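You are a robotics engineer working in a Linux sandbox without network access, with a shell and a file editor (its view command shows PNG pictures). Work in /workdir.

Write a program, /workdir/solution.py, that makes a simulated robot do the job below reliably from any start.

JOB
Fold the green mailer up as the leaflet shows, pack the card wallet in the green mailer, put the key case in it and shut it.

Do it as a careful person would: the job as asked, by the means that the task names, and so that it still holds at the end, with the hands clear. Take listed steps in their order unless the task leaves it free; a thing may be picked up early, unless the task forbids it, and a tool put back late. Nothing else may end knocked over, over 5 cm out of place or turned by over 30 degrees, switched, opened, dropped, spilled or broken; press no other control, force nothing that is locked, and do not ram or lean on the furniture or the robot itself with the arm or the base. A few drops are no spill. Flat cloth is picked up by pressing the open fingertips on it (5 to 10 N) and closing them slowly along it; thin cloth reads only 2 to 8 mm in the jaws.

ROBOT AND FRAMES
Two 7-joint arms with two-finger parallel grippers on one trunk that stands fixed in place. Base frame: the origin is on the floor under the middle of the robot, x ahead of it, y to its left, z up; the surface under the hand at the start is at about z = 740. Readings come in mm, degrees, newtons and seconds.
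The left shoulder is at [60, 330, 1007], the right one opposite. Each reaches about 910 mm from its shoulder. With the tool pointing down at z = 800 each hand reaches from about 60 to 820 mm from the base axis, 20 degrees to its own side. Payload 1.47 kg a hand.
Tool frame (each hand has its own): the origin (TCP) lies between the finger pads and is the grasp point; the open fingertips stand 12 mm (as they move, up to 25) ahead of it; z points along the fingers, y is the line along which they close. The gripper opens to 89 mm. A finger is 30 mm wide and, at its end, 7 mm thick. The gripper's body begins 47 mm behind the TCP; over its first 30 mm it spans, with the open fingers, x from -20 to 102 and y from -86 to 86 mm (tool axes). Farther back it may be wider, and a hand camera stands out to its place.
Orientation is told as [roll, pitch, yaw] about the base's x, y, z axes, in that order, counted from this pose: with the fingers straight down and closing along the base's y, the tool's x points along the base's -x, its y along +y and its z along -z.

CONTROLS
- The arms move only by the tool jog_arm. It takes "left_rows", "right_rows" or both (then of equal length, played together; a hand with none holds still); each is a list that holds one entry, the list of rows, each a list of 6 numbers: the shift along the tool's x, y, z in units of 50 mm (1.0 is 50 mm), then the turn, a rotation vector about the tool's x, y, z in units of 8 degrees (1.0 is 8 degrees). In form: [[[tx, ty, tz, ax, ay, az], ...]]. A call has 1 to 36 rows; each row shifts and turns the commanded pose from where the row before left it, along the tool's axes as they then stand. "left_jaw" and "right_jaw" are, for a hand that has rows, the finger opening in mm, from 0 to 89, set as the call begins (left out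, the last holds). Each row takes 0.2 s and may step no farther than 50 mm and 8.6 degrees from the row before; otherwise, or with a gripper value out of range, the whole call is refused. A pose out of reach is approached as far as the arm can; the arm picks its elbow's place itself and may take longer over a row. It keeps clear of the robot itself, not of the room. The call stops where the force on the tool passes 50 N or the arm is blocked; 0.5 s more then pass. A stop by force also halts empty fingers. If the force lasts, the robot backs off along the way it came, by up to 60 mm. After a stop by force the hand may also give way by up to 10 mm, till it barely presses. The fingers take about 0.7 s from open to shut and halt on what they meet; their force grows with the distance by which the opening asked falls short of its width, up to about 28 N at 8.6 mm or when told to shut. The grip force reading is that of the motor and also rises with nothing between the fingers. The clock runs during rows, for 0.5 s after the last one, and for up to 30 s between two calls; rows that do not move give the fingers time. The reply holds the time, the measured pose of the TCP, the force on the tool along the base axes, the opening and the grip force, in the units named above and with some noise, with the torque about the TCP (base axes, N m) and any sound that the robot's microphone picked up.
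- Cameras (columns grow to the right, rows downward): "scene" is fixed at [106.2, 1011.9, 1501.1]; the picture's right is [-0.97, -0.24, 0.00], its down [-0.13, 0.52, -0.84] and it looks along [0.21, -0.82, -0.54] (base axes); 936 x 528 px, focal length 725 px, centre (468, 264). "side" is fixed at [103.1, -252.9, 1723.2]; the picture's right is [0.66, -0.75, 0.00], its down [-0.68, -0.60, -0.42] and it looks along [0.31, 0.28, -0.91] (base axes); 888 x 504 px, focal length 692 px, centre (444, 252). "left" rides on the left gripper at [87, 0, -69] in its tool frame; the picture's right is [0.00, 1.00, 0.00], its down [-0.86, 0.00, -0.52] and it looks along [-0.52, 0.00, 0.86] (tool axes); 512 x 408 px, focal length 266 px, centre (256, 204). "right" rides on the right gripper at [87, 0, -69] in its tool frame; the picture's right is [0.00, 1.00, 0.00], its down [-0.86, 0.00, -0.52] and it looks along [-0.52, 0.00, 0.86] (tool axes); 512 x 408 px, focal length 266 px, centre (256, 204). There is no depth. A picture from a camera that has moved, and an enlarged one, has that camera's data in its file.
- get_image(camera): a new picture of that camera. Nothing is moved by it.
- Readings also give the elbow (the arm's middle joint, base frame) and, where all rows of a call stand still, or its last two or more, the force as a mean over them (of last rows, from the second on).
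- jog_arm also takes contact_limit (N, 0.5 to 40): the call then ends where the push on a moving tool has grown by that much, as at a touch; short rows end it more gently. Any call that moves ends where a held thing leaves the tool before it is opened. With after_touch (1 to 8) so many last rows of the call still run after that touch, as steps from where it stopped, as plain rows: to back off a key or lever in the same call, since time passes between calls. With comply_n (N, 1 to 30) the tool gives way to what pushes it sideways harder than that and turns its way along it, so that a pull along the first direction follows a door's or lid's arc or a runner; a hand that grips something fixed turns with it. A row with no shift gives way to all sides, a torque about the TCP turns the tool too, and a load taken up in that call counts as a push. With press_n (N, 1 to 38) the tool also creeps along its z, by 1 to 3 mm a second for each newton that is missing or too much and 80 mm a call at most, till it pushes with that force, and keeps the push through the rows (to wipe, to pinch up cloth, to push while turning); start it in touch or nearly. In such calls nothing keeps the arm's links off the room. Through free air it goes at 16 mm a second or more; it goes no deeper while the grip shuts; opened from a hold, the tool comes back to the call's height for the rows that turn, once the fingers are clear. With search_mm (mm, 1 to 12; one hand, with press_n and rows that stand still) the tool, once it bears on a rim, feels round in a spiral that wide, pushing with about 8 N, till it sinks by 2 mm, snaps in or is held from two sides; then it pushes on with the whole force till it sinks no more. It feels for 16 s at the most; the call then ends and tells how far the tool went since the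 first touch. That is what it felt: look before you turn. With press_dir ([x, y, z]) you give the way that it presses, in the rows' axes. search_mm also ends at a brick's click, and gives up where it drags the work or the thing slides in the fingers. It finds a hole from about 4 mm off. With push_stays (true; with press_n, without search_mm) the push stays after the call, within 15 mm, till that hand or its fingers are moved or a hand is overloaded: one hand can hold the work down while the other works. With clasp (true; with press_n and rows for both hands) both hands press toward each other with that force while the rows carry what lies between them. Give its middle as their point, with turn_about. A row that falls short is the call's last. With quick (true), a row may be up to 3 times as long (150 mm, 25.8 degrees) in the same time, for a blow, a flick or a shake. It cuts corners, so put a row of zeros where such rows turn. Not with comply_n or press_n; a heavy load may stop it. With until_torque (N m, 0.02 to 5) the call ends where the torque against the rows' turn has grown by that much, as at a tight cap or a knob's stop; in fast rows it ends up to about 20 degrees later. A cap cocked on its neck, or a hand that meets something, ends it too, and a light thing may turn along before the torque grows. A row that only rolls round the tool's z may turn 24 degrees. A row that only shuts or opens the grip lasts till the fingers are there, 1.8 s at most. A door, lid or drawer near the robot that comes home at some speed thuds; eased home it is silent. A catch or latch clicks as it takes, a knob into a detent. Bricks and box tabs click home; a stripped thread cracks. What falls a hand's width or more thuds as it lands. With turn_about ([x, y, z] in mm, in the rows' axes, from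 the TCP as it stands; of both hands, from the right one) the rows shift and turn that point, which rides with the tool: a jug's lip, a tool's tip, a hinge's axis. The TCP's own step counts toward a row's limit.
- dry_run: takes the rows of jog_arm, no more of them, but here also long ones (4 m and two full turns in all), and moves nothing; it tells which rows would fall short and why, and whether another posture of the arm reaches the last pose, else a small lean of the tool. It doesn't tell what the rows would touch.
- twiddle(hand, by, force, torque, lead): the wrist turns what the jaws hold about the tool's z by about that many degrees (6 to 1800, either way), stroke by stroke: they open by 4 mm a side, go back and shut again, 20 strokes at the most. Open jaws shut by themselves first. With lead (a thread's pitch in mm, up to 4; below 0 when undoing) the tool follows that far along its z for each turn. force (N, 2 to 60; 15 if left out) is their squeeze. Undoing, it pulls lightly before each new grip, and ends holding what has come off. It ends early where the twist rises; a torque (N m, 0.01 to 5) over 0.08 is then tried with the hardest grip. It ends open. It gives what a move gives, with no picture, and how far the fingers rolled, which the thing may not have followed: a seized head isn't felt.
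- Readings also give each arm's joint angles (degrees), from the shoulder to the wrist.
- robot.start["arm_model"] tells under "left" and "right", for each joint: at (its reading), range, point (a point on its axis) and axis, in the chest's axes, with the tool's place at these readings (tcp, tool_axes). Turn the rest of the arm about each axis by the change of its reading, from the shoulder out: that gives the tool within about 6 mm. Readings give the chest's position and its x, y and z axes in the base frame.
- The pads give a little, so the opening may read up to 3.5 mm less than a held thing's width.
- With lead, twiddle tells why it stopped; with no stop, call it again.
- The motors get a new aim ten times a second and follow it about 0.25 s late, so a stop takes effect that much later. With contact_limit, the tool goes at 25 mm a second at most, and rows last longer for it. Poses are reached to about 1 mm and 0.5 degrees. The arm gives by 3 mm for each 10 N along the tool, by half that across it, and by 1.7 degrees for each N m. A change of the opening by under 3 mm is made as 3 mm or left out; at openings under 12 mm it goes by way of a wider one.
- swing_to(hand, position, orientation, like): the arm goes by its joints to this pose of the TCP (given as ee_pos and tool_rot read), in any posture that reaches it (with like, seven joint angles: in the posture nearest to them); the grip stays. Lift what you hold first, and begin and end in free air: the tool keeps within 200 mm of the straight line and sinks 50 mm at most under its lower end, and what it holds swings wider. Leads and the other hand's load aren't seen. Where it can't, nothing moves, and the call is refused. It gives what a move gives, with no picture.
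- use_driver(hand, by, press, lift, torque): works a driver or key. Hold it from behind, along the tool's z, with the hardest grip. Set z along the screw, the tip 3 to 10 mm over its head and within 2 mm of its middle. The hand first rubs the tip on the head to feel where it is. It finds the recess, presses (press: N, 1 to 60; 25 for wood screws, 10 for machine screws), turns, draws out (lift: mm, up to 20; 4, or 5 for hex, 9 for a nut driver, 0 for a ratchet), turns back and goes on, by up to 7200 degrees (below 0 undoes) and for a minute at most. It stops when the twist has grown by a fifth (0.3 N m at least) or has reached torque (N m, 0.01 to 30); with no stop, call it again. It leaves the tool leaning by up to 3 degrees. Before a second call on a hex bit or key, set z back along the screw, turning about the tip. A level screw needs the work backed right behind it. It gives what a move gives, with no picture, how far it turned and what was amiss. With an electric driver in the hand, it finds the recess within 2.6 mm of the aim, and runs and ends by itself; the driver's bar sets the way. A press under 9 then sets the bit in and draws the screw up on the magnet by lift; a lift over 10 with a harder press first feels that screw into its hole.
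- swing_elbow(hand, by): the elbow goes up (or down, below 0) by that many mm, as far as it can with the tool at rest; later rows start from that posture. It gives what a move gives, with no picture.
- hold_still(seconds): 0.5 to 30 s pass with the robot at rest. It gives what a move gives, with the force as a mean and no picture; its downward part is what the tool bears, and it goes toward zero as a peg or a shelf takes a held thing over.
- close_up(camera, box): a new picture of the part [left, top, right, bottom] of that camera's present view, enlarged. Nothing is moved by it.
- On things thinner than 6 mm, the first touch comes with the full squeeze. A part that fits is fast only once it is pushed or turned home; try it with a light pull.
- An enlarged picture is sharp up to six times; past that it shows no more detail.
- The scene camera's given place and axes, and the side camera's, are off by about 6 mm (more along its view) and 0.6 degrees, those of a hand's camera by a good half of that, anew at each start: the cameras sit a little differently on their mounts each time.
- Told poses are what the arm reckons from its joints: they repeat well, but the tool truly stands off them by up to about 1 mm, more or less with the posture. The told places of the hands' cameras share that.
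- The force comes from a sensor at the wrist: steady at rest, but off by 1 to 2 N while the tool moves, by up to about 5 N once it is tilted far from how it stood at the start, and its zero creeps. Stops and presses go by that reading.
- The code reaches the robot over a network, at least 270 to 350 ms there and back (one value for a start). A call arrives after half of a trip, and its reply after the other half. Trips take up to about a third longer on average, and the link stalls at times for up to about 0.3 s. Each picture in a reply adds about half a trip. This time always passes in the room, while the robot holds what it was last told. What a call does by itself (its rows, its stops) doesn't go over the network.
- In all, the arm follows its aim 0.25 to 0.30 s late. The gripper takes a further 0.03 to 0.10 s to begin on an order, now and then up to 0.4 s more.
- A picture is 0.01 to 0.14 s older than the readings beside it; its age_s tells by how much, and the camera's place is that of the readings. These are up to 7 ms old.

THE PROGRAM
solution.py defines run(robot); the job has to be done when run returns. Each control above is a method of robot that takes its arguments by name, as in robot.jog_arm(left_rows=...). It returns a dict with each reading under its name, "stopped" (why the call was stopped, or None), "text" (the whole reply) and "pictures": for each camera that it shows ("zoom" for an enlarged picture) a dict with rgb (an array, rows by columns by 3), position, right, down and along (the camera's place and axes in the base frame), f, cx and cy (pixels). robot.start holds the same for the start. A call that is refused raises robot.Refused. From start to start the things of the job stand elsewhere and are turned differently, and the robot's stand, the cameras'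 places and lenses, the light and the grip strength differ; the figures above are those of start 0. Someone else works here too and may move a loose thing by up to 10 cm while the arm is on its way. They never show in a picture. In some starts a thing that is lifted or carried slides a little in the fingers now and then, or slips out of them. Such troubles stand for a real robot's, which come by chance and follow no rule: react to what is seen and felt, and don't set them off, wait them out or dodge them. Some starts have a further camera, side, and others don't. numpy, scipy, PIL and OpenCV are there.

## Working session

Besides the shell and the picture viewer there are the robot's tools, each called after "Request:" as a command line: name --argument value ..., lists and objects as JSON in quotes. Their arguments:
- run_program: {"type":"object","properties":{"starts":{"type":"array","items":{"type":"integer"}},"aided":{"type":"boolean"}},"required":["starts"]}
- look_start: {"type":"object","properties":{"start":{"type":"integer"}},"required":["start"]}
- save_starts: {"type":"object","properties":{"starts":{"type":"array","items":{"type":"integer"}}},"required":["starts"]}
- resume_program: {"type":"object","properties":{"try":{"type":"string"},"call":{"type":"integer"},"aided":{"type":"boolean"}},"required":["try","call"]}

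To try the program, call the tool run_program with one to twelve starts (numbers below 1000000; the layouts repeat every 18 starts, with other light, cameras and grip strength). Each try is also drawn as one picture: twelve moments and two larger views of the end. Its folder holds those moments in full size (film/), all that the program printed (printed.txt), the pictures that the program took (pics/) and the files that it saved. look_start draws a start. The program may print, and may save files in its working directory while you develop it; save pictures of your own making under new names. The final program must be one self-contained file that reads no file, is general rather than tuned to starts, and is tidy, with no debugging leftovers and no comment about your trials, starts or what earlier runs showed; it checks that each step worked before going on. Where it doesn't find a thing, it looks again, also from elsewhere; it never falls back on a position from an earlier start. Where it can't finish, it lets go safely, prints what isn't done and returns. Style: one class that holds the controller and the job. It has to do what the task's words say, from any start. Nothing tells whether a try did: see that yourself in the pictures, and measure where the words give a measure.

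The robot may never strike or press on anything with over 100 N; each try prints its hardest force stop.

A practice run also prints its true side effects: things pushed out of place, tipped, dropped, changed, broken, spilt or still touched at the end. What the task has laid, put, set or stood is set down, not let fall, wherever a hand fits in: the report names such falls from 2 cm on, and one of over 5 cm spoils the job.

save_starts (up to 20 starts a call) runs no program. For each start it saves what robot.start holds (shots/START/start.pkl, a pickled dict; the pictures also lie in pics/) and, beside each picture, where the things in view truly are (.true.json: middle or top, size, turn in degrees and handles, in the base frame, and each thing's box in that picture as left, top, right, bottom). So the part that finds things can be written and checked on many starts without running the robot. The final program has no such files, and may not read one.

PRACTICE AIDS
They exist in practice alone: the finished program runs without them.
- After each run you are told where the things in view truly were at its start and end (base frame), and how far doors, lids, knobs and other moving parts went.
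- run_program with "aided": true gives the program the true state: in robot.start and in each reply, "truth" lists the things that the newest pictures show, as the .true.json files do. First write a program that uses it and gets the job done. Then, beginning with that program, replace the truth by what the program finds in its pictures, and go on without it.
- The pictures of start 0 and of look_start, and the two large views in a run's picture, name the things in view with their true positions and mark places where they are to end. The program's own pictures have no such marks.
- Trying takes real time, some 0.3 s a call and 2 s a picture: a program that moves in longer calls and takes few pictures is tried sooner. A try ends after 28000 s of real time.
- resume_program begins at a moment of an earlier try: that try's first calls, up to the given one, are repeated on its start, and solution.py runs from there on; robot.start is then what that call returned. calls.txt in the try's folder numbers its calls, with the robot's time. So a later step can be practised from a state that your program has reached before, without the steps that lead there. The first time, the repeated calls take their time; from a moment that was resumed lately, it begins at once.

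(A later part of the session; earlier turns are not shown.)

```bash
cd /workdir && sed -n 790,1119p job.py; cat t2.py
```

```text
            point, axes = self.aim[self.own]
            self.move(self.own, (point - 45 * axes[:, 2], axes), (point - 60 * axes[:, 2] + 60 * out, axes))

    def roll_side(self):
        """Raises the outer wall and rolls the inner one over the ears.  The other hand grips the
        opposite side and lifts the mailer, so that a finger gets under the flat flap."""
        own, other = self.own, self.other

        def flap(outer, inner, radius, lean, jaw=0):
            top = np.interp(inner, [0, 25, 105, 180], [0, 13, 92, 90])
            point = vec(-8, 90.7, SKIN)
            for length, a in (58.1, 0), (6.7, top), (radius, inner), (SKIN, inner - 90):
                point += length * vec(0, cos(outer + a), sin(outer + a))
            return self.at(point, tool(-8, lean), jaw, (0, -jaw / 2 - (5.3 if inner < 80 else 0)))

        def holder(z):
            return self.at((1, -87.2, z), tool())

        def astride(jaw):
            return self.at((-8, 93.5 - jaw / 2, 14), tool(-8, 0), jaw)

        outside, under = (self.at((-8, v, 22), tool(-4, 45)) for v in (234, 200))
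        self.prepare(lambda: {own: [outside, flap(45, 10, 35, 45), flap(90, 55, 23, 42, 48), astride(48)],
                              other: [holder(5)]})
        self.over(other, holder(20), jaw=44)
        self.move(other, holder(20))
        if self.state["outer", -self.side] < 45:      # dragging the ears down squares their walls
            self.grip(other, 0, 5)
            self.move(other, holder(2), step=3, still=2)
            self.move(other, holder(7), step=3)
            self.grip(other, 14)
        else:
            self.move(other, holder(7))
        if not 1.5 < self.grip(other, 0, 5) < 13:
            raise RuntimeError("the opposite side is not between the fingers")
        z = self.tip(other)[2]
        self.over(own, outside, 100)
        self.play({other: self.path(other, [holder(z + 38)], 8), own: self.path(own, [outside], 15)}, still=2)
        self.move(own, under, step=15, still=2)
        self.play({other: self.path(other, [holder(z - 1)], 5), own: self.path(own, [flap(16, 10, 38, 45)], 2)}, still=2)
        self.move(own, *[flap(a, 10, r, 45) for a, r in ((20, 36), (30, 36), (40, 36), (50, 36), (60, 32), (70, 27), (80, 22))],
                  step=10, still=2)
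        self.move(own, flap(80, 10, 22, 45, 48), step=15, jaw=48, still=3)
        self.move(own, *[flap(90, *keys, 48) for keys in (
            (15, 22, 45), (35, 22, 45), (55, 23, 42), (75, 25, 36), (90, 27, 28), (105, 31, 18), (120, 38, 8), (130, 46, 2))],
            step=4, still=2)
        self.move(own, astride(48), step=6, still=2)
        for jaw in 38, 28, 19, 10, 0:
            self.move(own, astride(max(jaw, 12)), jaw=jaw, still=3)
        self.grip(own, 24)
        self.grip(other, 24)
        point, axes = self.aim[own]
        self.move(own, (point - 70 * axes[:, 2], axes))

    def click_side(self):
        """Presses on the rolled wall, which drives its tabs into the slots."""
        def rim(z):
            return self.at((-8, 86.5, z), tool(-5, 0))

        self.prepare(lambda: {self.own: [rim(55)]})
        self.over(self.own, rim(70))
        self.move(self.own, rim(70))
        self.move(self.own, rim(63), rim(51), step=2, still=3)
        self.move(self.own, rim(70))
        if "click" in self.heard:
            self.clicked.add(self.side)

    # ------------------------------------------------------------------ packing

    def carry(self, name, spot, heading):
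        """Takes an item by its long sides and sets it down on a spot (mailer axes), jaws toward heading."""
        width, _, thick = ITEMS[name][0]
        middle, yaw = self.find(name)
        self.side = 1 if (middle - self.origin) @ turn("z", self.state["heading"])[:, 1] > 0 else -1
        hand, spot = self.own, vec(*spot) * (1, self.side, 1)

        def grasp(flip):
            return middle + (ahead(width) - 1) * UP, tool(0, 0, yaw + flip)

        def route(flip, swap):
            axes = tool(0, 0, self.side * heading + swap)
            u, v, _ = (middle - self.origin) @ self.axes
            aside = self.origin + self.axes @ vec(u, max(v, 215), 80 + ahead(width)), grasp(flip)[1]
            return [above(grasp(flip), 73), aside, self.at((spot[0], 215, 80), axes, width),
                    self.at((*spot[:2], 80), axes, width), self.at((*spot[:2], spot[2] + thick / 2 - 1), axes, width)]

        def cost(way):
            return self.posture(hand, [self.hover(hand, grasp(way[0])), grasp(way[0]), *route(*way)])[0] \
                + 2 * grasp(way[0])[1][0, 0] + 2 * (way[1] < 0)

        flip, swap = min([(a, b) for a in (90, -90) for b in (90, -90)], key=cost)
        if not self.looking:
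            self.take_posts()
        self.prepare(lambda: {hand: [grasp(flip), *route(flip, swap)]})
        self.move(hand, above(grasp(flip), 190), above(grasp(flip), 70), step=40, jaw=width + 20, still=2)
        seen = self.spot(name, self.snap(hand))
        if not seen or np.linalg.norm(seen[0] - middle) > 40:
            raise RuntimeError(f"the {name} has moved")
        middle, yaw = seen[0], yaw + (seen[1] - yaw + 90) % 180 - 90
        self.move(hand, above(grasp(flip), 40))
        self.move(hand, above(grasp(flip), 10), grasp(flip), step=12, still=1)
        if abs(self.grip(hand, width - 14) - width + 3) > 6:
            self.grip(hand, width + 20)
            raise RuntimeError(f"the {name} is not between the fingers")
        self.carrying = True
        self.move(hand, *route(flip, swap)[:3], step=22)
        self.glance(self.other)
        *_, top, bottom = route(flip, swap)
        self.move(hand, top, above(bottom, 22), step=15, still=2)
        self.move(hand, above(bottom, -3), step=2, contact_limit=3)
        self.carrying = False
        self.move(hand, above(self.aim[hand], 1), jaw=width + 6, still=3)
        self.move(hand, top, step=15)

    # ------------------------------------------------------------------ wings, tuck flap and lid

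    def on_lid(self, lid, along, inward=0.0, v=0.0):
        """A point along the lid from its hinge and inward of it, when the lid stands at this angle."""
        return vec(56 + along * cos(lid) - inward * sin(lid), v, 59.6 + along * sin(lid) + inward * cos(lid))

    def on_wall(self):
        """Fingertips on the outer corner of the side wall, clear of lid and wing."""
        axes = tool(0, 15, 90)
        return self.at(vec(-20, 91.5, 61) + 10 * axes[:, 0], axes, 22)

    def steady(self):
        self.move(self.own, above(self.on_wall(), 150), jaw=22)
        self.pin(self.own, self.on_wall(), 18)

    def fold_wing(self):
        """The other hand grips the lid upright, and a finger sweeps the wing round."""
        own, other, lean, start = self.own, self.other, tool(0, -8, -90), self.lid

        def pinch(along):
            return self.at(self.on_lid(90, along, 0, 14 - 0.14 * along), lean)

        def behind(lid):
            return self.at(self.on_lid(lid, 158) + vec(-32, -5, -24), lean, 70)

        def wing(a):
            axes, normal = tool(-4, 40), vec(cos(a), sin(a), 0)
            point = self.on_lid(90, 64, 40 * sin(a), 79.2 + 40 * cos(a))
            return self.at(point + SKIN * normal - corner(axes, normal), axes)

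        self.prepare(lambda: {other: [behind(min(start, 90) - 8), pinch(100)], own: [self.on_wall(), wing(-30), wing(150)]})
        out = self.axes[:, 1]
        if start < 82:
            self.steady()
            self.move(other, above(behind(start - 8), 70), behind(start - 8), jaw=70)
            self.move(other, *map(behind, np.linspace(start, 103, 11)), behind(90), pinch(120), pinch(100), step=15)
        else:
            self.move(other, pinch(190), jaw=60)
            self.move(other, pinch(100), step=20, still=1)
        if not 1.5 < self.grip(other, 0, 5) < 7:
            raise RuntimeError("the lid is not between the fingers")
        point, axes = wing(-40)
        if start < 82:
            self.move(own, above(self.aim[own], 15), self.at((-25, 150, 110), tool(0, 25, 110)))
        else:
            self.move(own, (point + 50 * out + 100 * UP, axes))
        self.move(own, (point + 45 * out, axes), (point, axes), jaw=0)
        self.move(own, *map(wing, [*range(-35, 101, 5), *range(105, 154, 4)]), still=2)
        self.wait(8)
        self.move(own, *map(wing, range(142, 49, -10)), step=20)
        point, axes = self.aim[own]
        self.move(own, (point + 40 * out, axes), (point + 60 * out + 100 * UP, axes))
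        self.grip(other, 40, 3)
        self.move(other, pinch(190))

    def fold_tuck(self):
        """Rolls the tuck flap forward in the jaws.  It keeps enough spring to hold the lid shut."""
        lid, tuck = self.lid, self.state["tuck"]

        def flap(lid, tuck, radius=19):
            point = self.on_lid(lid, 104.7 + radius * cos(tuck), radius * sin(tuck), -15)
            return self.at(point, turn("y", 90 - lid - tuck) @ tool(0, -15, -90))

        self.prepare(lambda: {self.other: [flap(lid, tuck, 90), flap(lid, tuck), flap(45, 45), flap(45, 108), flap(85, 64)],
                              self.own: [self.on_wall()]}, (1, -1))
        hand = self.other
        self.steady()
        self.move(hand, flap(lid, tuck, 90), jaw=60)
        self.move(hand, flap(lid, tuck), step=20, still=1)
        if not 1.5 < self.grip(hand, 0, 5) < 7:
            raise RuntimeError("the tuck flap is not between the fingers")
        self.move(hand, *[flap(*keys) for keys in np.linspace((lid, tuck), (45, max(tuck, 45)), 10)], step=12)
        self.move(hand, *[flap(45, a) for a in np.linspace(max(tuck, 45), 108, 10)], still=2)
        self.wait(6)
        self.move(hand, *[flap(*keys) for keys in np.linspace((45, 108), (85, 64), 9)], step=12, still=2)
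        self.grip(hand, 50)
        self.move(hand, flap(85, 64, 80))

    def shut_lid(self):
        """The open jaws take the corner of lid and tuck flap between them, fold it tight, lead the
        flap in behind the front wall and press the lid home."""
        def rear(lid, radius, pitch, jaw):
            point = self.on_lid(lid, 104.7 - radius, -SKIN, -15)
            return self.at(point, turn("y", -pitch) @ tool(0, 0, -90), jaw, (0, -jaw / 2))

        def vee(lid, tuck, radius):
            jaw = 2 * radius * cos(tuck / 2) + 2 * SKIN * sin(tuck / 2)
            return rear(lid, radius, lid + tuck / 2 - 180, jaw), jaw

        start = min(self.lid, 135) - 12
        keys = [(a, *(np.interp(a, [66, 90, 110, 125, 135], k) for k in ([6, 15, 18, 20, 20], [0, 0, -5, -18, -25])), 85)
                for a in np.linspace(start, 135, 8)]
        self.prepare(lambda: {self.other: [rear(*keys[0]), rear(*keys[-1]), vee(154, 114, 37)[0], rear(180, 26, -8, 43)],
                              self.own: [self.on_wall()]}, (1, -1))
        hand = self.other
        self.steady()
        self.move(hand, above(rear(*keys[0]), 90), jaw=85)
        self.move(hand, rear(*keys[0]), step=20)
        self.move(hand, *[rear(*key) for key in keys[1:]], step=10, still=2)
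        self.move(hand, rear(135, 20, -25, 74), jaw=74, still=2)
        for tuck, radius in (58, 41), (72, 41), (86, 40), (100, 39), (114, 37):
            pose, jaw = vee(135, tuck, radius)
            self.move(hand, pose, step=5, jaw=jaw, still=2)
        self.move(hand, *[vee(a, 114, 37)[0] for a in (140, 145, 150, 154)], step=5, still=2)
        self.move(hand, *[rear(*key, jaw) for key in (
            (157, 34, 20), (160, 32, 5), (165, 30, -5), (172, 28, -8), (180, 26, -8))], step=4, still=2)
        home = self.aim[hand]
        self.move(hand, above(home, -4), step=2, still=3)
        self.wait(5)
        self.move(hand, above(home, 60), step=10)

    # ------------------------------------------------------------------ the job

    def until(self, what, done, stroke, expected=None):
        """Repeats a stroke, and looks after each, till it has worked."""
        for _ in range(4):
            if done():
                return
            try:
                stroke()
            except (RuntimeError, self.robot.Refused) as trouble:
                print(f"while trying to {what}: {trouble}")
            self.withdraw()
            self.look(expected or {})
        if not done():
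            raise RuntimeError(f"could not {what}")

    def bend(self, what, stroke, least, expected):
        """Repeats a stroke till the creases stand at least at these angles."""
        self.until(what, lambda: all(self.state[name] >= angle for name, angle in least.items()), stroke, expected)

    def outline(self, name, found):
        """An item's corners in mailer axes."""
        corners = np.array([(1, 1, 0), (1, -1, 0), (-1, -1, 0), (-1, 1, 0)]) * ITEMS[name][0] / 2
        return (found[0] + corners @ turn("z", found[1]).T - self.origin) @ self.axes

    def lies_within(self, name, middle, half, floor):
        for hand in HANDS.values():
            found = self.spot(name, self.snap(hand), floor)
            if found:
                return (np.abs(self.outline(name, found)[:, :2] - middle) < half).all()
        return False

    def shift(self, name, spot, heading):
        """Carries an item till it is seen to lie at a spot."""
        target = self.origin + turn("z", self.state["heading"]) @ spot

        def there():
            return any(found and np.linalg.norm((found[0] - target)[:2]) < 25
                       for found in [self.spot(name, self.snap(hand), spot[2]) for hand in HANDS.values()])

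        self.until(f"move the {name}", there, lambda: self.carry(name, spot, heading))

    def fold_back(self):
        """Folds the back wall from the side to which the lid points.  An item that lies where the
        finger has to go waits on the flat side flap meanwhile."""
        side = 1 if self.state["heading"] > 0 else -1
        waiting = []
        for name in ITEMS:
            found = self.find(name)
            self.side = side
            zone = np.float32([(200, 76), (256, 76), (256, 132), (200, 132)])
            if cv2.intersectConvexConvex(zone, np.float32(self.outline(name, found)[:, :2]))[0] > 0:
                waiting.append((name, found))
                self.shift(name, vec(0, 175 * side, 2 * SKIN), 90)
        self.side = side
        self.until("lift the lid", lambda: self.lid > 8, self.lift_lid, {"back": 3, "lid": 17})
        self.bend("raise the back wall", self.raise_back, {"back": 20}, {"back": 33, "lid": 20})
        self.bend("sweep the back wall over", self.sweep_back, {"back": 55}, {"back": 68, "lid": 20})
        self.bend("fold the back wall", self.crease_back, {"back": 82}, {"back": 86, "lid": -30})
        for name, (middle, yaw) in waiting:
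            spot = (middle - self.origin) @ turn("z", self.state["heading"])
            self.shift(name, spot * (1, 1, 0), yaw - self.state["heading"])

    def fold_tray(self):
        self.bend("lift the front wall", self.lift_front, {"front": 8}, {"front": 19})
        self.bend("fold the front wall", self.crease_front, {"front": 80}, {"front": 87})
        self.fold_back()
        for side in -1, 1:
            self.side, ears = side, [("front ear", side), ("back ear", side)]
            self.bend("fold the ears in", self.fold_ears, dict.fromkeys(ears, 78), dict.fromkeys(ears, 90))
        for side in 1, -1:
            self.side, self.heard, wall = side, "", [("outer", side), ("top", side), ("inner", side)]
            self.bend("roll a side wall over", self.roll_side, {wall[0]: 82}, dict.fromkeys(wall, 90))
            self.until("click a side wall home", lambda: side in self.clicked, self.click_side)

    def pack(self):
        floor = 2 * SKIN
        for name, ((*_, thick), _) in ITEMS.items():
            self.until(f"pack the {name}", lambda: self.lies_within(name, (0, 0), (57, 87), floor),
                       lambda: self.carry(name, (0, 0, floor), 0), {"lid": self.state["lid"] - 6})
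            floor += thick

    def shut(self):
        for side in -1, 1:
            self.side = side
            self.bend("fold a wing", self.fold_wing, {("wing", side): 80}, {"lid": 0, ("wing", side): 88})
        self.bend("fold the tuck flap", self.fold_tuck, {"tuck": 48}, {"lid": -6, "tuck": 62})
        self.until("shut the lid", lambda: self.lid > 176 and self.state["tuck"] > 78,
                   self.shut_lid, {"lid": 91, "tuck": 89})

    def work(self):
        steps = [("finding the mailer", self.survey), ("folding the mailer", self.fold_tray),
                 ("packing the card wallet and the key case", self.pack), ("shutting the mailer", self.shut)]
        try:
            while steps:
                steps[0][1]()
                steps.pop(0)
            print("done: the mailer is folded, packed and shut")
        except (RuntimeError, self.robot.Refused) as trouble:
            self.withdraw()
            print(f"{trouble}; not done:", ", ".join(what for what, _ in steps))


def run(robot):
    MailerJob(robot).work()
import pickle,time,json,sys
exec(open('job.py').read())
np.set_printoptions(precision=1,suppress=True,linewidth=200)
L=json.load(open('layouts.json'))
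class Rb: pass
for k in range(18):
    r=Rb(); r.start=pickle.load(open(f'shots/{k}/start.pkl','rb')); j=MailerJob(r); t=time.time()
    views=[j.view(*e) for e in r.start['pictures'].items()]
    j.state["x"], j.state["y"] = (j.aim["left"][0] + j.aim["right"][0])[:2] / 2
    m=L[str(k)]['green mailer']; tr=vec(*m['centre'][:2],m['yaw']+90); e=lambda:vec(*[j.state[n] for n in PLACE])-tr
    j.search(views,240,75); a=e(); j.search(views,60,20); b=e(); t1=time.time()-t
    hv=[v for v in views if v['camera'] in('left','right')]; j.fit(hv,PLACE,(25,15,10)); sh=j.fit(hv,PLACE+MOUNTS,(10,6,4,3,2.5,2.5))
    s=f'{k} {a} {b} {e()} {sh:.2f} {t1:.0f}s {time.time()-t-t1:.1f}s'
    for n in ITEMS:
        s+=' '+n[0]
        for v in views:
            f=j.spot(n,v); T=L[str(k)][n]
            s+=' '+v['camera'][:2]+('-' if not f else f"{np.linalg.norm((f[0]-T['centre'])[:2]):.0f}/{(f[1]-T['yaw']+90)%180-90:.0f}")
    print(s,flush=True)
```

```bash
cd /workdir && cat lib_046.py; cat steps_046.py
```

```text
import numpy as np, json
from scipy.spatial.transform import Rotation as Rot
np.set_printoptions(precision=1,suppress=True,linewidth=200)
R0=np.diag([-1.,1,-1])
def E(r,p,y): return Rot.from_euler('xyz',[r,p,y],degrees=True).as_matrix()@R0
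def Rx(a): return Rot.from_euler('x',a,degrees=True).as_matrix()
def Ry(a): return Rot.from_euler('y',a,degrees=True).as_matrix()
def Rz(a): return Rot.from_euler('z',a,degrees=True).as_matrix()
def V(*a): return np.array(a,float)
SHORT={'front wall':'F','back wall':'B','lid':'L','tuck flap':'T','left front ear':'lfe','right front ear':'rfe','left back ear':'lbe','right back ear':'rbe','left lid wing':'lw','right lid wing':'rw','left outer wall':'lo','left wall top':'lt','left inner wall':'li','right outer wall':'ro','right wall top':'rt','right inner wall':'ri'}
def rod(a,t): return Rot.from_rotvec(a*t).as_matrix()
class Arm:
    def __init__(s,st,h):
        m=st['arm_model'][h]; s.at=np.array(m['at']); s.rng=np.array(m['range']); c=np.array(st['chest position']); A=np.array(st['chest axes']).T
        s.pt=np.array(m['point'])@A.T+c; s.ax=np.array(m['axis'])@A.T; s.ax/=np.linalg.norm(s.ax,axis=1)[:,None]; s.tcp=A@np.array(m['tcp'])+c; s.R=A@np.array(m['tool_axes']).T
    def fk(s,q):
        R=np.eye(3);t=np.zeros(3);P=[];A=[]
        rs=Rot.from_rotvec(s.ax*np.radians(q-s.at)[:,None]).as_matrix()
        for i in range(7):
            P.append(R@s.pt[i]+t);A.append(R@s.ax[i])
            t=R@(s.pt[i]-rs[i]@s.pt[i])+t; R=R@rs[i]
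        return R@s.tcp+t,R@s.R,np.array(P),np.array(A)
    def ik(s,p,R,q,it=60):
        q=np.array(q,float); free=[0,1,3,4,5,6]
        for k in range(it):
            x,X,P,A=s.fk(q)
            e=np.r_[(p-x)/200,Rot.from_matrix(R@X.T).as_rotvec()]
            if np.abs(e).max()<1e-3: break
            J=np.vstack([np.cross(A,x-P).T/200,A.T])[:,free]
            dq=np.degrees(J.T@np.linalg.solve(J@J.T+1e-4*np.eye(6),e)); dq*=min(1,20/np.abs(dq).max())
            q[free]+=dq; q[6]=(q[6]+180)%360-180; q[:6]=np.clip(q[:6],s.rng[:6,0],s.rng[:6,1])
        return q,np.abs(e).max()
    def natural(s,p,R,q3=0):
        return min((s.ik(p,R,[30,20,q3,110,0,50,g]) for g in(-150,-30,90)),key=lambda r:r[1])
CAMS={'side': {'position': [229.6, 776.0, 1164.6], 'right': [-0.9482, -0.3177, 0.0], 'down': [-0.1152, 0.3436, -0.932], 'along': [0.2961, -0.8837, -0.3624], 'f': 692.4, 'cx': 444.0, 'cy': 252.0}, 'scene': {'position': [970.7, 831.0, 1608.2], 'right': [-0.8751, 0.484, 0.0], 'down': [0.312, 0.5641, -0.7645], 'along': [-0.37, -0.669, -0.6446], 'f': 725.3, 'cx': 468.0, 'cy': 264.0}}
class C:
    def __init__(s,robot):
        s.r=robot; s.last=robot.start; s.f=open('log.txt','w'); s.n=0; s.g=open('data.txt','w')
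        s.cmd={h:s.meas(h) for h in('left','right')}
        s.arm={h:Arm(robot.start,h) for h in s.cmd}; s.q=False
        s.tr={}; s.truth(robot.start); s.frame()
    def log(s,*a): print(*a,file=s.f,flush=True)
    def truth(s,r):
        s.ang={}
        for t in r.get('truth') or []:
            s.tr[t['name']]=t
            n=t['name'][13:]
            if n in SHORT: s.ang[SHORT[n]]=t['now']
    def frame(s):
        m=s.tr['green mailer']; s.o=V(m['centre'][0],m['centre'][1],740); s.yaw=m['yaw']+90; s.M=Rz(s.yaw)
    def meas(s,h): return np.array(s.last[h+'_ee_pos'],float),E(*s.last[h+'_tool_rot'])
    def W(s,p,R,off=(0,0,0)):
        R=s.M@R; return s.o+s.M@np.array(p,float)-R@np.array(off,float),R
    def loc(s,h,off=(0,0,0)):
        p,R=s.meas(h); return s.M.T@(p+R@np.array(off,float)-s.o)
    def force(s,h): return s.M.T@np.array(s.last.get(h+'_mean force',s.last[h+'_wrist_force']))
    def split(s,h,pose):
        p,Q=pose; ax=np.cross([0,0,-1],Q[:,2]); tilt=ax/max(np.linalg.norm(ax),1e-9)*np.arccos(np.clip(-Q[2,2],-1,1))
        Y=Rot.from_rotvec(-tilt).as_matrix()@Q@R0; sg=1 if h==L else -1; w=p-Q[:,2]*170-s.arm[h].pt[0]
        lo=sg*np.degrees(np.arctan2(w[1],w[0]))-35
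        return np.r_[p,tilt,sg*((sg*np.degrees(np.arctan2(Y[1,0],Y[0,0]))-lo)%360+lo)]
    def seg(s,a,b,step=30,turn=7.5,n=None,h=None):
        if h and np.degrees(Rot.from_matrix(a[1].T@b[1]).magnitude())>30:
            A,B=s.split(h,a),s.split(h,b); d=B-A
            n=int(np.ceil(max(np.linalg.norm(d[:3])/step,np.hypot(np.degrees(np.linalg.norm(d[3:6])),d[6])*1.05/turn)))
            return [(x[:3],Rot.from_rotvec(x[3:6]).as_matrix()@Rz(x[6])@R0) for x in np.linspace(A,B,n+1)[1:]]
        rv=Rot.from_matrix(a[1].T@b[1]).as_rotvec()
        n=n or max(1,int(np.ceil(max(np.linalg.norm(b[0]-a[0])/step,np.degrees(np.linalg.norm(rv))/turn))))
        return [(a[0]+(b[0]-a[0])*k/n,a[1]@Rot.from_rotvec(rv*k/n).as_matrix()) for k in range(1,n+1)]
    def path(s,h,wps,step=30,turn=7.5):
        out=[];a=s.cmd[h]
        for b in wps: out+=s.seg(a,b,step,turn,h=h); a=b
        return out
    def rows(s,a,ps):
        out=[]
        for b in ps:
            out.append([float(x) for x in np.r_[a[1].T@(b[0]-a[0])/50,Rot.from_matrix(a[1].T@b[1]).as_rotvec(degrees=True)/8]]); a=b
        return [out]
    def note(s,r,tag,hs=('left','right')):
        s.last=r; s.truth(r); s.n+=1
        m=s.tr['green mailer']
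        t=f"{s.n} {tag} t={r['t']:.0f}"
        for h in hs: t+=f" | {h[0]} {s.loc(h)} F{s.force(h)} w{r[h+'_width']:.0f}"+(' q'+','.join(f'{x:.0f}' for x in r[h+'_joint angles']) if s.q else '')
        if r['stopped']: t+=' STOP '+str(r['stopped'])[:75]
        extra=[l for l in r['text'].split('\n') if not l.startswith(('t:','left_','right_','chest','left joints','right joints'))]
        extra=[l for l in extra if not l.startswith(('stopped in','stops so far'))]
        if extra: t+=' TXT '+' '.join(extra)[:300]
        t+=' || '+' '.join(f'{k}{v:.0f}' for k,v in s.ang.items() if abs(v)>0.6)
        d=s.M.T@(V(*m['centre'])-s.o)-V(0,0,1.5); dy=m['yaw']+90-s.yaw
        if np.abs(d).max()>1.6 or abs(dy)>1.1: t+=f" box{d}{dy:.0f}"
        s.log(t)
    def play(s,tag,left=None,right=None,jaw={},still=0,keep=False,**kw):
        P={h:list(p) for h,p in(('left',left),('right',right)) if p is not None}
        n=max(len(p) for p in P.values())+still
        for h,p in P.items(): p+= [p[-1] if p else s.cmd[h]]*(n-len(p))
        for i in range(0,n,36):
            a={h+'_rows':s.rows(s.cmd[h],p[i:i+36]) for h,p in P.items()}
            a.update({h+'_jaw':float(w) for h,w in jaw.items()})
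            r=s.r.jog_arm(**a,**kw)
            for h,p in P.items(): s.cmd[h]=p[i:i+36][-1]
            s.note(r,tag,list(P))
            for h in P:
                if h+'_mean force' in r: print(json.dumps(dict(n=s.n,h=h,tag=tag,q=r[h+'_joint angles'],e=list(s.cmd[h][0]-s.meas(h)[0]),er=list(Rot.from_matrix(s.cmd[h][1]@s.meas(h)[1].T).as_rotvec(degrees=True)),F=r[h+'_mean force'],T=r[h+'_ft_torque'])),file=s.g,flush=True)
            for h in P:
                if r['stopped'] or 'press_n' in kw or 'comply_n' in kw or (not keep and np.linalg.norm(s.meas(h)[0]-s.cmd[h][0])>14):
                    if not r['stopped'] and not kw: s.log('   SHORT',h,s.meas(h)[0]-s.cmd[h][0],r[h+'_joint angles'])
                    s.cmd[h]=s.meas(h)
            assert 'out of reach' not in r['text']
            if r['stopped']: break
        return r
    def go(s,tag,h,*wps,step=30,turn=7.5,jaw=None,**kw):
        return s.play(tag,**{h:s.path(h,wps,step,turn)},jaw={} if jaw is None else {h:jaw},**kw)
    def swing(s,h,pose,like=None):
        e=Rot.from_matrix(pose[1]@R0).as_euler('xyz',degrees=True)
        if like is None: like=s.arm[h].natural(*pose)[0]
        kw={'like':[float(x) for x in like]}
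        r=s.r.swing_to(hand=h,position=[float(x) for x in pose[0]],orientation=[float(x) for x in e],**kw)
        s.note(r,'swing',[h]); s.cmd[h]=s.meas(h)
    def give(s,h,F,off=24):
        x,X,P,A=s.arm[h].fk(np.array(s.last[h+'_joint angles'])); J=np.cross(A,x+X[:,2]*off-P).T
        return J@(J.T@F*1.3e-3/V(1500,1500,1000,1000,1000,800,800))+V(0,0,.12)*F
    def pressing(s,h,F,down_only=False):
        F=s.M@np.array(F,float); d=s.give(h,F)
        if down_only and d[2]>0: d=F
        d=d/np.linalg.norm(d)
        return dict(press_n=float(np.clip(F@d,1,38)),press_dir=[float(x) for x in s.cmd[h][1].T@d],push_stays=True)
    def load(s,h,F,tag='load',tol=1.2,n=4,cap=16):
        F=s.M@np.array(F,float)
        for k in range(n):
            e=F+np.array(s.last.get(h+'_mean force',s.last[h+'_wrist_force'])) if k or h+'_mean force' in s.last else F
            if k and np.linalg.norm(e)<tol: return True
            d=s.give(h,e); d*=min(1,cap/np.linalg.norm(d)); p,Q=s.cmd[h]
            s.play(tag,**{h:s.seg((p,Q),(p+d,Q),n=2)},still=3,keep=True)
    def sync(s,*hs):
        for h in hs or s.cmd: s.cmd[h]=s.meas(h)
    def hold(s,t=1,tag='hold'): s.note(s.r.hold_still(seconds=t),tag)
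    def snap(s,cam='side',at=(0,0,20),rad=170):
        c={k:np.array(v) for k,v in CAMS[cam].items()} if cam in('side','scene') else None
        if cam in('side','scene'):
            c=s.cams[cam] if hasattr(s,'cams') else c
            d=s.o+s.M@np.array(at,float)-c['position']; z=d@c['along']
            x=c['cx']+c['f']*(d@c['right'])/z; y=c['cy']+c['f']*(d@c['down'])/z; w=rad*c['f']/z
            H,Wd=2*c['cy'],2*c['cx']
            r=s.r.close_up(camera=cam,box=[int(max(0,x-w)),int(max(0,y-w*.56)),int(min(Wd,x+w)),int(min(H,y+w*.56))])
        else: r=s.r.get_image(camera=cam)
        s.n+=1; s.truth(r); s.log(s.n,'snap',cam,' '.join(f'{k}{v:.0f}' for k,v in s.ang.items())); return r

def ahead(w): return float(np.interp(w,[0,20,40,60,75,89],[24.3,24.9,24.1,21.0,16.9,12.0]))
def cs(a): return np.cos(np.radians(a))
def sn(a): return np.sin(np.radians(a))
L,R='left','right'
def unit(a): a=np.array(a,float); return a/np.linalg.norm(a)
def ori(lean_u=0,lean_v=0,cam=180):
    """tool whose top leans toward +u/+v by these angles; cam = heading of the camera (deg, 0=+u)"""
    z=-unit([np.tan(np.radians(lean_u)),np.tan(np.radians(lean_v)),1]); 
    ax=np.cross([0,0,-1],z); n=np.linalg.norm(ax)
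    T=Rot.from_rotvec(ax/n*np.arccos(-z[2])).as_matrix() if n>1e-9 else np.eye(3)
    return T@Rz(cam-180)@R0
MIR=np.diag([1.,-1,1])
class Side:
    def __init__(s,c,sg): s.c=c; s.sg=sg; s.h=L if sg>0 else R; s.o=R if sg>0 else L
    def v(s,p): return np.array(p,float)*[1,s.sg,1]
    def W(s,p,Q,off=None,w=0):
        off=V(0,0,ahead(w)) if off is None else np.array(off,float)
        return s.c.W(s.v(p),Q if s.sg>0 else MIR@Q@MIR,s.v(off))
    def tip(s,h,w=0): return s.v(s.c.loc(h,(0,0,ahead(w))))
def sup(Q,n,w=0): return 15*abs(Q[:,0]@n)+(w/2+5.3)*abs(Q[:,1]@n)
def fl(a): return [float(x) for x in a]
def hold(c,S,h,uv,Q,w=0,force=25,via=60,side=(0,0),**kw):
    z=3+sup(Q,V(0,0,1),w)
    c.go('hold',h,S.W((*uv,z+via),Q,w=w),S.W((*uv,z-1),Q,w=w),jaw=w)
    d=c.give(h,V(0,0,-1)); d=unit(d/-d[2]*[.5,.5,1]+c.M@S.v((*side,0))*.2); p,Qw=c.cmd[h]
    c.play('press',**{h:c.seg((p,Qw),(p+d*force*.35,Qw),n=3)},still=6,press_n=float(-force*d[2]),press_dir=fl(Qw.T@d),push_stays=True)
def rise(c,h,dz=60,**kw):
    p,Q=c.meas(h); c.cmd[h]=(p,Q)
    if c.go('rise',h,(p+V(0,0,dz),Q),keep=True,**kw)['stopped']: c.go('rise',h,(p+V(0,0,dz),Q),**kw)
    c.sync(h)
def chain_fk(arm,q):
    n=len(q); R=np.tile(np.eye(3),(n,1,1)); t=np.zeros((n,3)); P=[]; A=[]
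    for i in range(7):
        r=Rot.from_rotvec(np.radians(q[:,i]-arm.at[i])[:,None]*arm.ax[i]).as_matrix()
        P.append(R@arm.pt[i]+t); A.append(R@arm.ax[i]); R=R@r; t=P[-1]-R@arm.pt[i]
    return R@arm.tcp+t,R@arm.R,np.stack(P,1),np.stack(A,1)
def follow(arm,q,pose,steps,clip=False):
    for _ in range(steps):
        x,X,P,A=chain_fk(arm,q)
        e=np.c_[(pose[0]-x)/200,Rot.from_matrix(pose[1]@X.transpose(0,2,1)).as_rotvec()]
        J=np.concatenate([np.cross(A,x[:,None]-P)/200,A],2)
        d=np.degrees(J@np.linalg.solve(J.transpose(0,2,1)@J+1e-3*np.eye(6),e[...,None]))[...,0]
        q=q+d*np.minimum(1,25/np.abs(d).max(1,keepdims=True).clip(1e-6))
        if clip: q[:,::2]=(q[:,::2]+180)%360-180; q=np.clip(q,*arm.rng.T)
    return q,np.abs(e).max(1),P
def posture(arm,poses,now=None,info=False):
    q=np.random.default_rng(0).uniform([-90,-60,-90,60,-170,-60,-170],[90,90,90,160,170,120,170],(240,7))
    q,e,_=follow(arm,q,poses[0],22,True); q0=q=q[e<.004]
    if not len(q): return 999,None
    sg=np.sign(arm.pt[0][1]); room=np.full(len(q),99.); miss=0; elbow=0; jump=0
    for pose in poses:
        was=q; q,e,P=follow(arm,q,pose,4)
        room=np.minimum(room,np.minimum(q-arm.rng[:,0],arm.rng[:,1]-q).min(1)); miss=np.maximum(miss,e)
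        elbow=np.maximum(elbow,np.maximum((1050-P[:,3,2])/8,(260-sg*P[:,3,1])/8)); jump=np.maximum(jump,np.abs(q-was).max(1))
    cost=np.maximum(0,16-room)+np.maximum(0,miss-.006)*1000+elbow+np.maximum(0,jump-40)*.3+(q0[:,5]<0)*6
    k=np.argmin(cost+(0 if now is None else np.abs(q0-now).max(1)*.01)+np.abs(q0[:,2])*.01)
    return (cost[k],q0[k],room[k],miss[k],elbow[k],jump[k]) if info else (cost[k],q0[k])
def hover(c,h,pose,z=260):
    p=pose[0].copy(); sh=c.arm[h].pt[0]; sg=1 if h==L else -1
    p[2]=740+z; p[1]=sg*max(sg*p[1],130); w=p-pose[1][:,2]*200-sh; d=np.linalg.norm(w[:2])
    p[:2]-=w[:2]/d*max(0,d-600)
    return p,pose[1]
def ready(c,h,poses,z=260):
    top=hover(c,h,poses[0],z); ps=[top]
    for b in poses: ps+=c.seg(ps[-1],b,60,15)
    cost,q=posture(c.arm[h],ps,np.array(c.last[h+'_joint angles'])); c.log('   posture',h,round(cost,1),q)
    c.swing(h,top,q)
def park(c,*hs,z=260):
    P={}
    for h in hs or (L,R):
        p,Q=c.meas(h); c.cmd[h]=(p,Q); P[h]=c.path(h,[(V(p[0],p[1],max(p[2],740+z-30)),Q),hover(c,h,(p,Q),z)],step=40)
    if c.play('park',**P,keep=True)['stopped']: park(c,*hs,z=z)
    c.sync(*P)
def above(pose,dz): return pose[0]+V(0,0,dz),pose[1]
def over(c,h,pose,z=200,jaw=None):
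    p,Q=pose; c.go('over',h,(V(p[0],p[1],740+z),Q),step=40,jaw=jaw)
def push_edge(c,S,h,e,n,Q,path,A=15,dip=0,dwell=8):
    """friction lift: finger stands on the table outside edge point e (outward normal n), pushes, and follows path (offsets, mailer axes)"""
    c.go('low',h,*[S.W(e+n*a+V(0,0,z),Q) for a,z in((25,14),(24,8),(24,5),(23,3),(23,1),(22,0),(20,-1),(17,-1))],step=25)
    F=c.M@S.v(-n); d=unit(c.give(h,F)); dz=min(np.degrees(np.arcsin(d[2])),0)
    d=F*cs(dip)-V(0,0,sn(dip)); p,Qw=c.cmd[h]; ps=[(p+c.M@S.v(x),Qw) for x in path]
    c.play('lean',**{h:[(p,Qw)]*10},press_n=A,press_dir=fl(Qw.T@d),push_stays=True)
    p,Qw=c.cmd[h]; ps=[(p+c.M@S.v(x),Qw) for x in path]
    return c.play('lift',**{h:[(p,Qw)]*(36-len(ps)-dwell)+ps},still=dwell,press_n=A,press_dir=fl(Qw.T@d),push_stays=True)
def front_wall(c,S):
    P,H=S.o,S.h; v=-30
    QH=ori(28,15,0); Q=ori()
    ready(c,P,[S.W((-135,v,0),Q),S.W((-10,v,40),Q)]); ready(c,H,[S.W((28,v,10),QH)])
    over(c,P,S.W((-136,v,0),Q),80,jaw=0); over(c,H,S.W((28,v,10),QH),jaw=0)
    hold(c,S,H,(28,v),QH,via=20,force=30,side=(-1,0))
    push_edge(c,S,P,V(-111,v,0),V(-1,0,0),Q,[V(57*(1-cs(a)),0,57*sn(a)) for a in np.r_[np.linspace(1,16,14),np.linspace(19,46,12)]],dwell=5,A=16)
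    c.go('off',P,S.W((-125,v,62),Q),S.W((-145,v,40),Q),S.W((-142,v,2),Q),still=2,keep=True); c.sync(P)
    def at(a):
        if a<=90: p=V(-54-57*cs(a)-1.5*sn(a),v,max(2,57*sn(a)-14))
        else: p=V(-54-45*cs(a)-1.5*sn(a),v,1.5+45*sn(a)-1.5*cs(a))
        return S.W(p+V(np.interp(a,[15,60,100],[5,3,1])-15,0,0),Q)
    c.go('in',P,at(15),still=2,step=8,keep=True)
    for aa in np.split(np.linspace(18,130,30),2): c.play('arc',**{P:[at(a) for a in aa]},still=2,keep=True)
    top=lambda a:S.W((-54-57*cs(a)-5,v,1.5+57*sn(a)-1.5*cs(a)),Q)
    c.go('over',P,top(132),top(140),top(150),step=3,still=2)
    c.hold(12)
    c.go('rel',P,top(140),top(125),S.W((-45,v,70),Q),S.W((-75,v,90),Q),step=8,still=2)
    park(c); c.frame()
def back_wall(c,S):
    P,H=S.h,S.o
    n=unit([0.945,0.327,0]); e=V(202,106,0)
    Q=ori(0,0,180+19)
    QH=ori(-20,-25); uv=(10,40)
    ready(c,P,[S.W(e+n*20,Q),S.W((232,83,5),ori(0,40)),S.W((30,83,130),ori(0,40))]); ready(c,H,[S.W((*uv,10),QH)])
    over(c,P,S.W(e+n*25,Q),80,jaw=0); over(c,H,S.W((*uv,10),QH),jaw=0)
    hold(c,S,H,uv,QH,via=20,force=27,side=n[:2])
    c.go('low',P,S.W(e+n*22+V(0,0,10),Q),S.W(e+n*20+V(0,0,-1.5),Q),S.W(e+n*12+V(0,0,-2),Q),step=20,still=3)
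    c.load(P,S.v(-n*10-V(0,0,2)),n=2,tol=2)
    p,Qw=c.cmd[P]
    c.play('lift',**{P:[(p+c.M@V(90*cs(a)-90,0,97*sn(a)),Qw) for a in np.linspace(2,44,20)]},still=2,keep=True)
    Q=ori(0,40,200-20)
    c.go('off',P,S.W(e+n*25+V(0,0,70),ori(0,0,199)),S.W((240,110,50),ori(0,20,190)),S.W((236,100,5),Q),still=1,keep=True); c.sync(P)
    def at(b):
        l=b+np.interp(b,[0,10,25,45,85],[15,27,33,35,31])
        return S.W((54+58*cs(b)+96*cs(l)+15,83,58*sn(b)+96*sn(l)-20),Q)
    c.go('in',P,S.W((232,83,5),Q),at(0),still=3,step=8)
    pts=[at(b) for b in np.r_[np.linspace(1.5,15,10),np.linspace(18.5,76,20)]]
    for k in range(0,30,15): c.play('lift',**{P:pts[k:k+15]},still=2,keep=True)
    c.go('rel',P,at(65),at(55),S.W((190,130,130),Q),step=20,still=2); c.sync(P)
    park(c); c.frame()
def back_wall2(c,S):
    P,H=S.h,S.o
    Q=ori(0,-20,-90)
    def at(a):
        if a<=90: p=V(54+214*cs(a)+16.5,-20,1.5+214*sn(a)-20)
        else: p=V(54+194*cs(a)+16.5,-20,1.5+194*sn(a))
        return S.W(p,ori(0,15,0))
    ready(c,P,[at(40),at(90),at(150)]); ready(c,H,[S.W((0,-165,10),Q)])
    over(c,H,S.W((0,-165,10),Q),jaw=70)
    hold(c,S,H,(0,-165),Q,w=70,via=20,force=30)
    over(c,P,at(40),230)
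    c.go('arc',P,*[at(a) for a in range(40,151,5)],step=20,still=2); c.hold(5)
    c.go('rel',P,*[at(a) for a in range(150,69,-10)],step=35,still=2)
    park(c); c.frame()
def back_wall3(c,S):
    P,H=S.h,S.o; v=10
    QH=ori(-14,-10)
    def at2(b,r=48):
        lam=np.interp(b,[80,130],[18,25]); Q=ori(lam,15,0)
        return S.W(V(54+r*cs(b)+1.5*sn(b),v,1.5+r*sn(b)-1.5*cs(b)),Q,off=(-15,0,24.3))
    ready(c,P,[at2(60),at2(150)]); ready(c,H,[S.W((-20,v,10),QH)])
    over(c,H,S.W((-20,v,10),QH),jaw=0)
    hold(c,S,H,(-20,v),QH,via=20,force=30)
    over(c,P,S.W((150,v,42),ori(12,15,0)),250)
    c.go('down',P,S.W((145,v,42),ori(12,15,0)),step=25,still=2)
    c.go('arc',P,*[at2(b) for b in range(65,111,5)],step=8,still=2)
    c.go('arc',P,*[at2(b) for b in range(115,141,5)],step=8,still=2,keep=True)
    c.go('more',P,at2(150),at2(160),step=4,still=2,keep=True); c.load(P,V(-5,0,-13),n=2); c.hold(12)
    c.go('rel',P,*[at2(a) for a in range(150,69,-10)],step=12,still=2,keep=True)
    c.go('rel',P,S.W((170,v,50),ori(15,15,0)),S.W((175,v,240),ori(0,0,0)))
    park(c); c.frame()
def holder(c,S):
    QH=ori(-4,-10,248); H=S.o
    ready(c,H,[S.W((-8,-35,10),QH)]); over(c,H,S.W((-8,-35,10),QH),jaw=0)
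    hold(c,S,H,(-8,-35),QH,via=20,force=30)
def ear_pose(S,e,phi,hd=182):
    lu=(6,-3,-7) if e>0 else (10,0,-6); lv=(42,40) if e>0 else (38,30)
    d=V(-e*sn(phi),cs(phi),0); n=V(e*cs(phi),sn(phi),0)
    r=np.interp(phi,[80,100,125,150],[44,42,42,42] if e<0 else [44,22,25,38])
    Q=ori(e*np.interp(phi,[0,40,120],lu),np.interp(phi,[60,140],lv),hd)
    off=V(-15*np.tanh(Q[:,0]@n/.15),-5.3*np.tanh(Q[:,1]@n/.15),24.3)
    p=V(e*54,87.2,0)+d*r+n*1.5-Q@(off-V(0,0,24.3)); p[2]=8+sup(Q,V(0,0,1))
    return S.W(p,Q)
def ears(c,S):
    P=S.h
    ready(c,P,[ear_pose(S,-1,-40),ear_pose(S,-1,150),ear_pose(S,1,-40),ear_pose(S,1,150)]); holder(c,S)
    for e in(-1,1):
        p,Q=ear_pose(S,e,-40); out=c.M@S.v((e*.5,1,0))
        over(c,P,(p+out*35,Q),jaw=0); c.go('down',P,(p+out*25+V(0,0,25),Q),(p+out*10,Q),(p,Q))
        for a in(range(-35,91,5),range(95,156,5)):
            assert not c.play('ear',**{P:c.path(P,[ear_pose(S,e,x) for x in a])},still=2,keep=True)['stopped']
        c.hold(10)
        p,Q=c.cmd[P]; c.go('up',P,(p-Q[:,2]*45,Q),(p-Q[:,2]*60+out*60,Q),still=2)
    park(c); c.frame()
def side(c,S,first=True):
    P,H=S.h,S.o; u=-8
    def dr(a): return V(0,cs(a),sn(a))
    def chain(a,t,r):
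        top=np.interp(t,[0,25,105,180],[0,13,92,90])
        return V(u,90.7,1.5)+58.1*dr(a)+6.7*dr(a+top)+r*dr(a+t)+1.5*dr(a+t-90)
    def at(a,t,r,lean,w):
        return S.W(chain(a,t,r),ori(-8,lean),off=(0,-(w/2+(5.3 if t<80 else 0)),ahead(w)))
    g=lambda z:S.W((1,-87.2,z),ori()); Q=ori(-4,45)
    ready(c,P,[S.W((u,245,12),Q),at(45,10,35,45,0),at(90,55,23,42,48),at(90,125,47,0,48),at(90,175,47,0,10)]); ready(c,H,[g(5)])
    over(c,H,g(20),jaw=44); c.go('down',H,g(20))
    jaw=lambda h,w,n=4:c.play('jaw',**{h:[]},jaw={h:w},still=n)
    if first:
        jaw(H,0,5); c.go('drag',H,g(2),step=3,still=2,keep=True); c.go('ease',H,g(7),step=3); jaw(H,14); jaw(H,0)
    else: c.go('down',H,g(7)); jaw(H,0,5)
    z=c.loc(H,(0,0,24.3))[2]
    over(c,P,S.W((u,245,16),Q),100,jaw=0)
    c.play('lift',**{H:c.path(H,[g(z+36)],step=8),P:c.path(P,[S.W((u,245,16),Q)],step=15)},still=2)
    c.go('under',P,S.W((u,195,16),Q),step=15,still=2)
    c.play('lower',**{H:c.path(H,[g(z-1)],step=5),P:c.seg(c.cmd[P],at(14,10,38,45,0),n=8)},still=2)
    c.go('raise',P,*[at(a,10,36,45,0) for a in range(20,51,10)],step=10,still=2)
    c.go('raise',P,at(60,10,32,45,0),at(70,10,27,45,0),at(80,10,22,45,0),step=10,still=2)
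    c.play('open',**{P:c.seg(c.cmd[P],at(80,10,22,45,48),n=2)},jaw={P:48},still=3)
    c.go('fold',P,at(90,15,22,45,48),at(90,35,22,45,48),at(90,55,23,42,48),step=4,still=2)
    c.go('fold',P,at(90,75,25,36,48),at(90,90,27,28,48),at(90,105,31,18,48),step=4,still=2)
    c.go('fold',P,at(90,120,38,8,48),at(90,130,46,2,48),step=4,still=2)
    Q=ori(-8,0); f=lambda w,z:S.W((u,93.5-w/2,z),Q,w=w)
    c.go('down',P,f(48,14),step=6,still=2)
    for w in(38,28,19,10,0): c.play('shut',**{P:c.seg(c.cmd[P],f(max(w,12),14),n=1)},jaw={P:w},still=3)
    c.snap('side',(0,80,50),100); jaw(P,24); jaw(H,24)
    p,Q=c.cmd[P]; c.go('up',P,(p-Q[:,2]*70,Q),still=2)
    park(c); c.frame()
def click(c,S):
    P=S.h; f=lambda z:S.W((-8,86.5,z),ori(-5,0))
    ready(c,P,[f(60)]); over(c,P,f(70),jaw=0); c.go('down',P,f(70))
    c.go('push',P,f(63),f(51),step=2,still=3,keep=True)
    c.go('up',P,f(70),still=1); park(c,P)
def lid_pt(A,s,n=0,v=0): return V(56+s*cs(A)-n*sn(A),v,59.6+s*sn(A)+n*cs(A))
def wing_pose(A,w,d=40):
    Q=ori(-4,40,180); o=V(cs(w),sn(w),0); dd=V(-sn(w),cs(w),0)
    off=V(-15*np.tanh(Q[:,0]@o/.15),-5.3*np.tanh(Q[:,1]@o/.15),24.3)
    p=V(0,79.2,64)+dd*d+o*1.5-Q@(off-V(0,0,24.3))
    return lid_pt(A,p[2],-p[0],p[1]),Ry(90-A)@Q
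def lid_pinch(A,s=100): return lid_pt(A,s,0,0-(s-100)*.14),Ry(90-A)@ori(0,-8,-90)
def tuck_pinch(A,T,r=19): return lid_pt(A,104.7+r*cs(T),r*sn(T),-15),Ry(90-A-T)@ori(0,-15,-90)
def tray_hold(z=0): Q=Ry(-10)@ori(0,15,90); return V(-28,91.5,61+z+3.5)+Q[:,0]*10,Q
def steady(c,S,force=18):
    """hand S.h presses on its own side wall"""
    H=S.h; f=lambda z:S.W(*tray_hold(z),w=30)
    c.go('over',H,above(f(0),150),jaw=30); c.go('down',H,f(8),step=25); c.go('touch',H,f(-1),step=3)
    p,Q=c.cmd[H]; c.play('press',**{H:c.seg((p,Q),(p-V(0,0,force*.25),Q),n=2)},still=6,press_n=force,press_dir=fl(Q.T@V(0,0,-1)),push_stays=True)
def wing(c,S,first,A0=53,wmax=152):
    P,H=S.h,S.o; A=90
    g=lambda s,du=0:S.W(lid_pinch(A,s)[0]+V(du,0,0),lid_pinch(A,s)[1]); f=lambda w:S.W(*wing_pose(A,w))
    t=lambda a,w=70:S.W(lid_pt(a,158)+V(3-w/2,-5,-24),lid_pinch(A)[1],w=w)
    ready(c,H,[above(t(A0),60),t(A0),g(100)],z=300); ready(c,P,[S.W(*tray_hold()),f(-30),f(150)],z=300)
    if first:
        steady(c,S)
        c.go('over',H,above(t(A0-8),70),jaw=70); c.go('down',H,t(A0-8)); c.go('upright',H,*[t(a) for a in range(A0,106,5)],step=15,still=2)
        c.go('back',H,t(90),g(120),g(100),step=15,still=1)
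    else: c.go('over',H,g(190),jaw=60); c.go('down',H,g(100),step=20,still=1)
    c.play('jaw',**{H:[]},jaw={H:0},still=5)
    p,Q=f(-40); out=c.M@S.v((0,1,0))
    if first: rise(c,P,15); c.go('out',P,S.W((-25,150,110),ori(0,25,110)),jaw=0)
    else: c.go('over',P,(p+out*50+V(0,0,100),Q),jaw=0)
    c.go('down',P,(p+out*45,Q),(p,Q))
    for a in(range(-35,46,5),range(50,101,5),range(105,wmax+1,4)):
        assert not c.play('wing',**{P:c.path(P,[f(x) for x in a])},still=2,keep=True)['stopped']
    c.snap('scene',(60,0,130),130); c.hold(8)
    c.go('back',P,*[f(w) for w in range(wmax-10,49,-10)],step=20); p,Q=c.cmd[P]; c.go('up',P,(p+out*40,Q),(p+out*60+V(0,0,100),Q))
    c.play('jaw',**{H:[]},jaw={H:40},still=3); c.go('up',H,g(190),still=2)
    park(c,z=300); c.frame()
def pack(c,S,name,floor):
    P=S.h; t=c.tr[name]; wd=t['size'][0]; x=V(*t['centre'][:2],740)
    best=[]
    for a in(0,180):
        Q=E(0,0,t['yaw']+90+a); g=(x+V(0,0,7+ahead(wd)),Q)
        for hd in(90,-90):
            f=S.W((0,0,floor+7),ori(0,0,hd),w=wd); ps=[hover(c,P,g),g,above(g,225)]; ps+=c.seg(ps[-1],above(f,215),60,15,h=P)+[f]
            best.append((posture(c.arm[P],ps)[0]+(hd<0)*3,g,f))
    _,g,f=min(best,key=lambda b:b[0]); c.log('   costs',[round(b[0]) for b in best])
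    ready(c,P,[g,above(g,225)]+c.seg(above(g,225),above(f,215),60,15,h=P)+[f])
    c.go('over',P,above(g,60),jaw=min(89,wd+26)); c.go('down',P,above(g,10),g,step=15,still=1)
    c.play('jaw',**{P:[]},jaw={P:wd-12},still=4)
    c.go('carry',P,above(g,225),above(f,215),above(f,60),step=25); c.go('down',P,above(f,20),step=12,still=2)
    c.go('down',P,above(f,-3),step=2,contact_limit=3); c.hold(.5); c.snap('scene',(0,0,50),130); c.snap('side',(0,0,50),130)
    c.sync(P); p,Q=c.cmd[P]; c.play('jaw',**{P:[(p+V(0,0,1),Q)]},jaw={P:wd+6},still=3)
    c.go('up',P,above(f,100),step=15); park(c,P); c.log(c.tr[name]); c.frame()
def vee(A,r,pitch,w): return lid_pt(A,104.7-r,-1.5,-15),Ry(-pitch)@ori(0,0,-90),V(0,-w/2,ahead(w))
def vee2(A,T,r): w=2*r*cs(T/2)+3*sn(T/2); return w,vee(A,r,A+T/2-180,w)
def tuck(c,S,Tm=108):
    P,H=S.o,S.h; g=lambda A,T,r=19:S.W(*tuck_pinch(A,T,r)); f=lambda *a:S.W(*vee(*a))
    ready(c,P,[g(90,0,90),g(90,0),g(45,45),g(45,Tm),g(88,62),f(90,15,0,85),f(135,40,-20,72),f(155,33,30,40)],z=300); ready(c,H,[S.W(*tray_hold())],z=300)
    steady(c,S)
    c.go('over',P,g(90,0,90),jaw=60); c.go('down',P,g(90,0),step=20,still=1); c.play('jaw',**{P:[]},jaw={P:0},still=5)
    c.go('roll',P,*[g(90-k,k) for k in range(5,46,5)],step=12,still=2)
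    c.go('roll',P,*[g(45,T) for T in range(52,Tm+1,7)],still=2); c.snap('scene',(60,0,130),130); c.hold(6)
    c.go('back',P,*[g(45+k,Tm-k*1.1) for k in range(5,41,5)],step=12,still=2)
    c.play('jaw',**{P:[]},jaw={P:85},still=4); c.go('off',P,g(85,Tm-44,50),above(f(66,6,0,85),45),f(66,6,0,85),still=1)
def shut(c,S):
    P=S.o; f=lambda *a:S.W(*vee(*a))
    c.go("push",P,f(78,10,0,85),f(90,15,0,85),f(100,16,0,85),f(110,18,-5,85),f(125,20,-18,85),f(135,20,-25,85),step=10,still=2)
    c.play('jaw',**{P:c.seg(c.cmd[P],f(135,20,-25,74),n=1)},jaw={P:74},still=2); c.snap('scene',(0,0,100),130)
    for T,r in((58,41),(72,41),(86,40),(100,39),(114,37)):
        w,p=vee2(135,T,r); c.go('vee',P,S.W(*p),jaw=w,step=5,still=2)
    c.snap('scene',(0,0,100),130)
    c.go('in',P,*[S.W(*vee2(A,114,37)[1]) for A in(140,145,150,154)],step=5,still=2); c.snap('scene',(0,0,80),130)
    c.go('in',P,f(157,34,20,w),f(160,32,5,w),f(165,30,-5,w),step=4,still=2)
    c.go('in',P,f(172,28,-8,w),f(180,26,-8,w),step=4,still=2); c.snap('scene',(0,0,60),130)
    p,Q=c.cmd[P]; c.go('press',P,(p-V(0,0,5),Q),step=2,still=3,keep=True); c.hold(5)
    c.go('up',P,(p+V(0,0,60),Q),step=10,still=2); park(c); c.hold(5)
```

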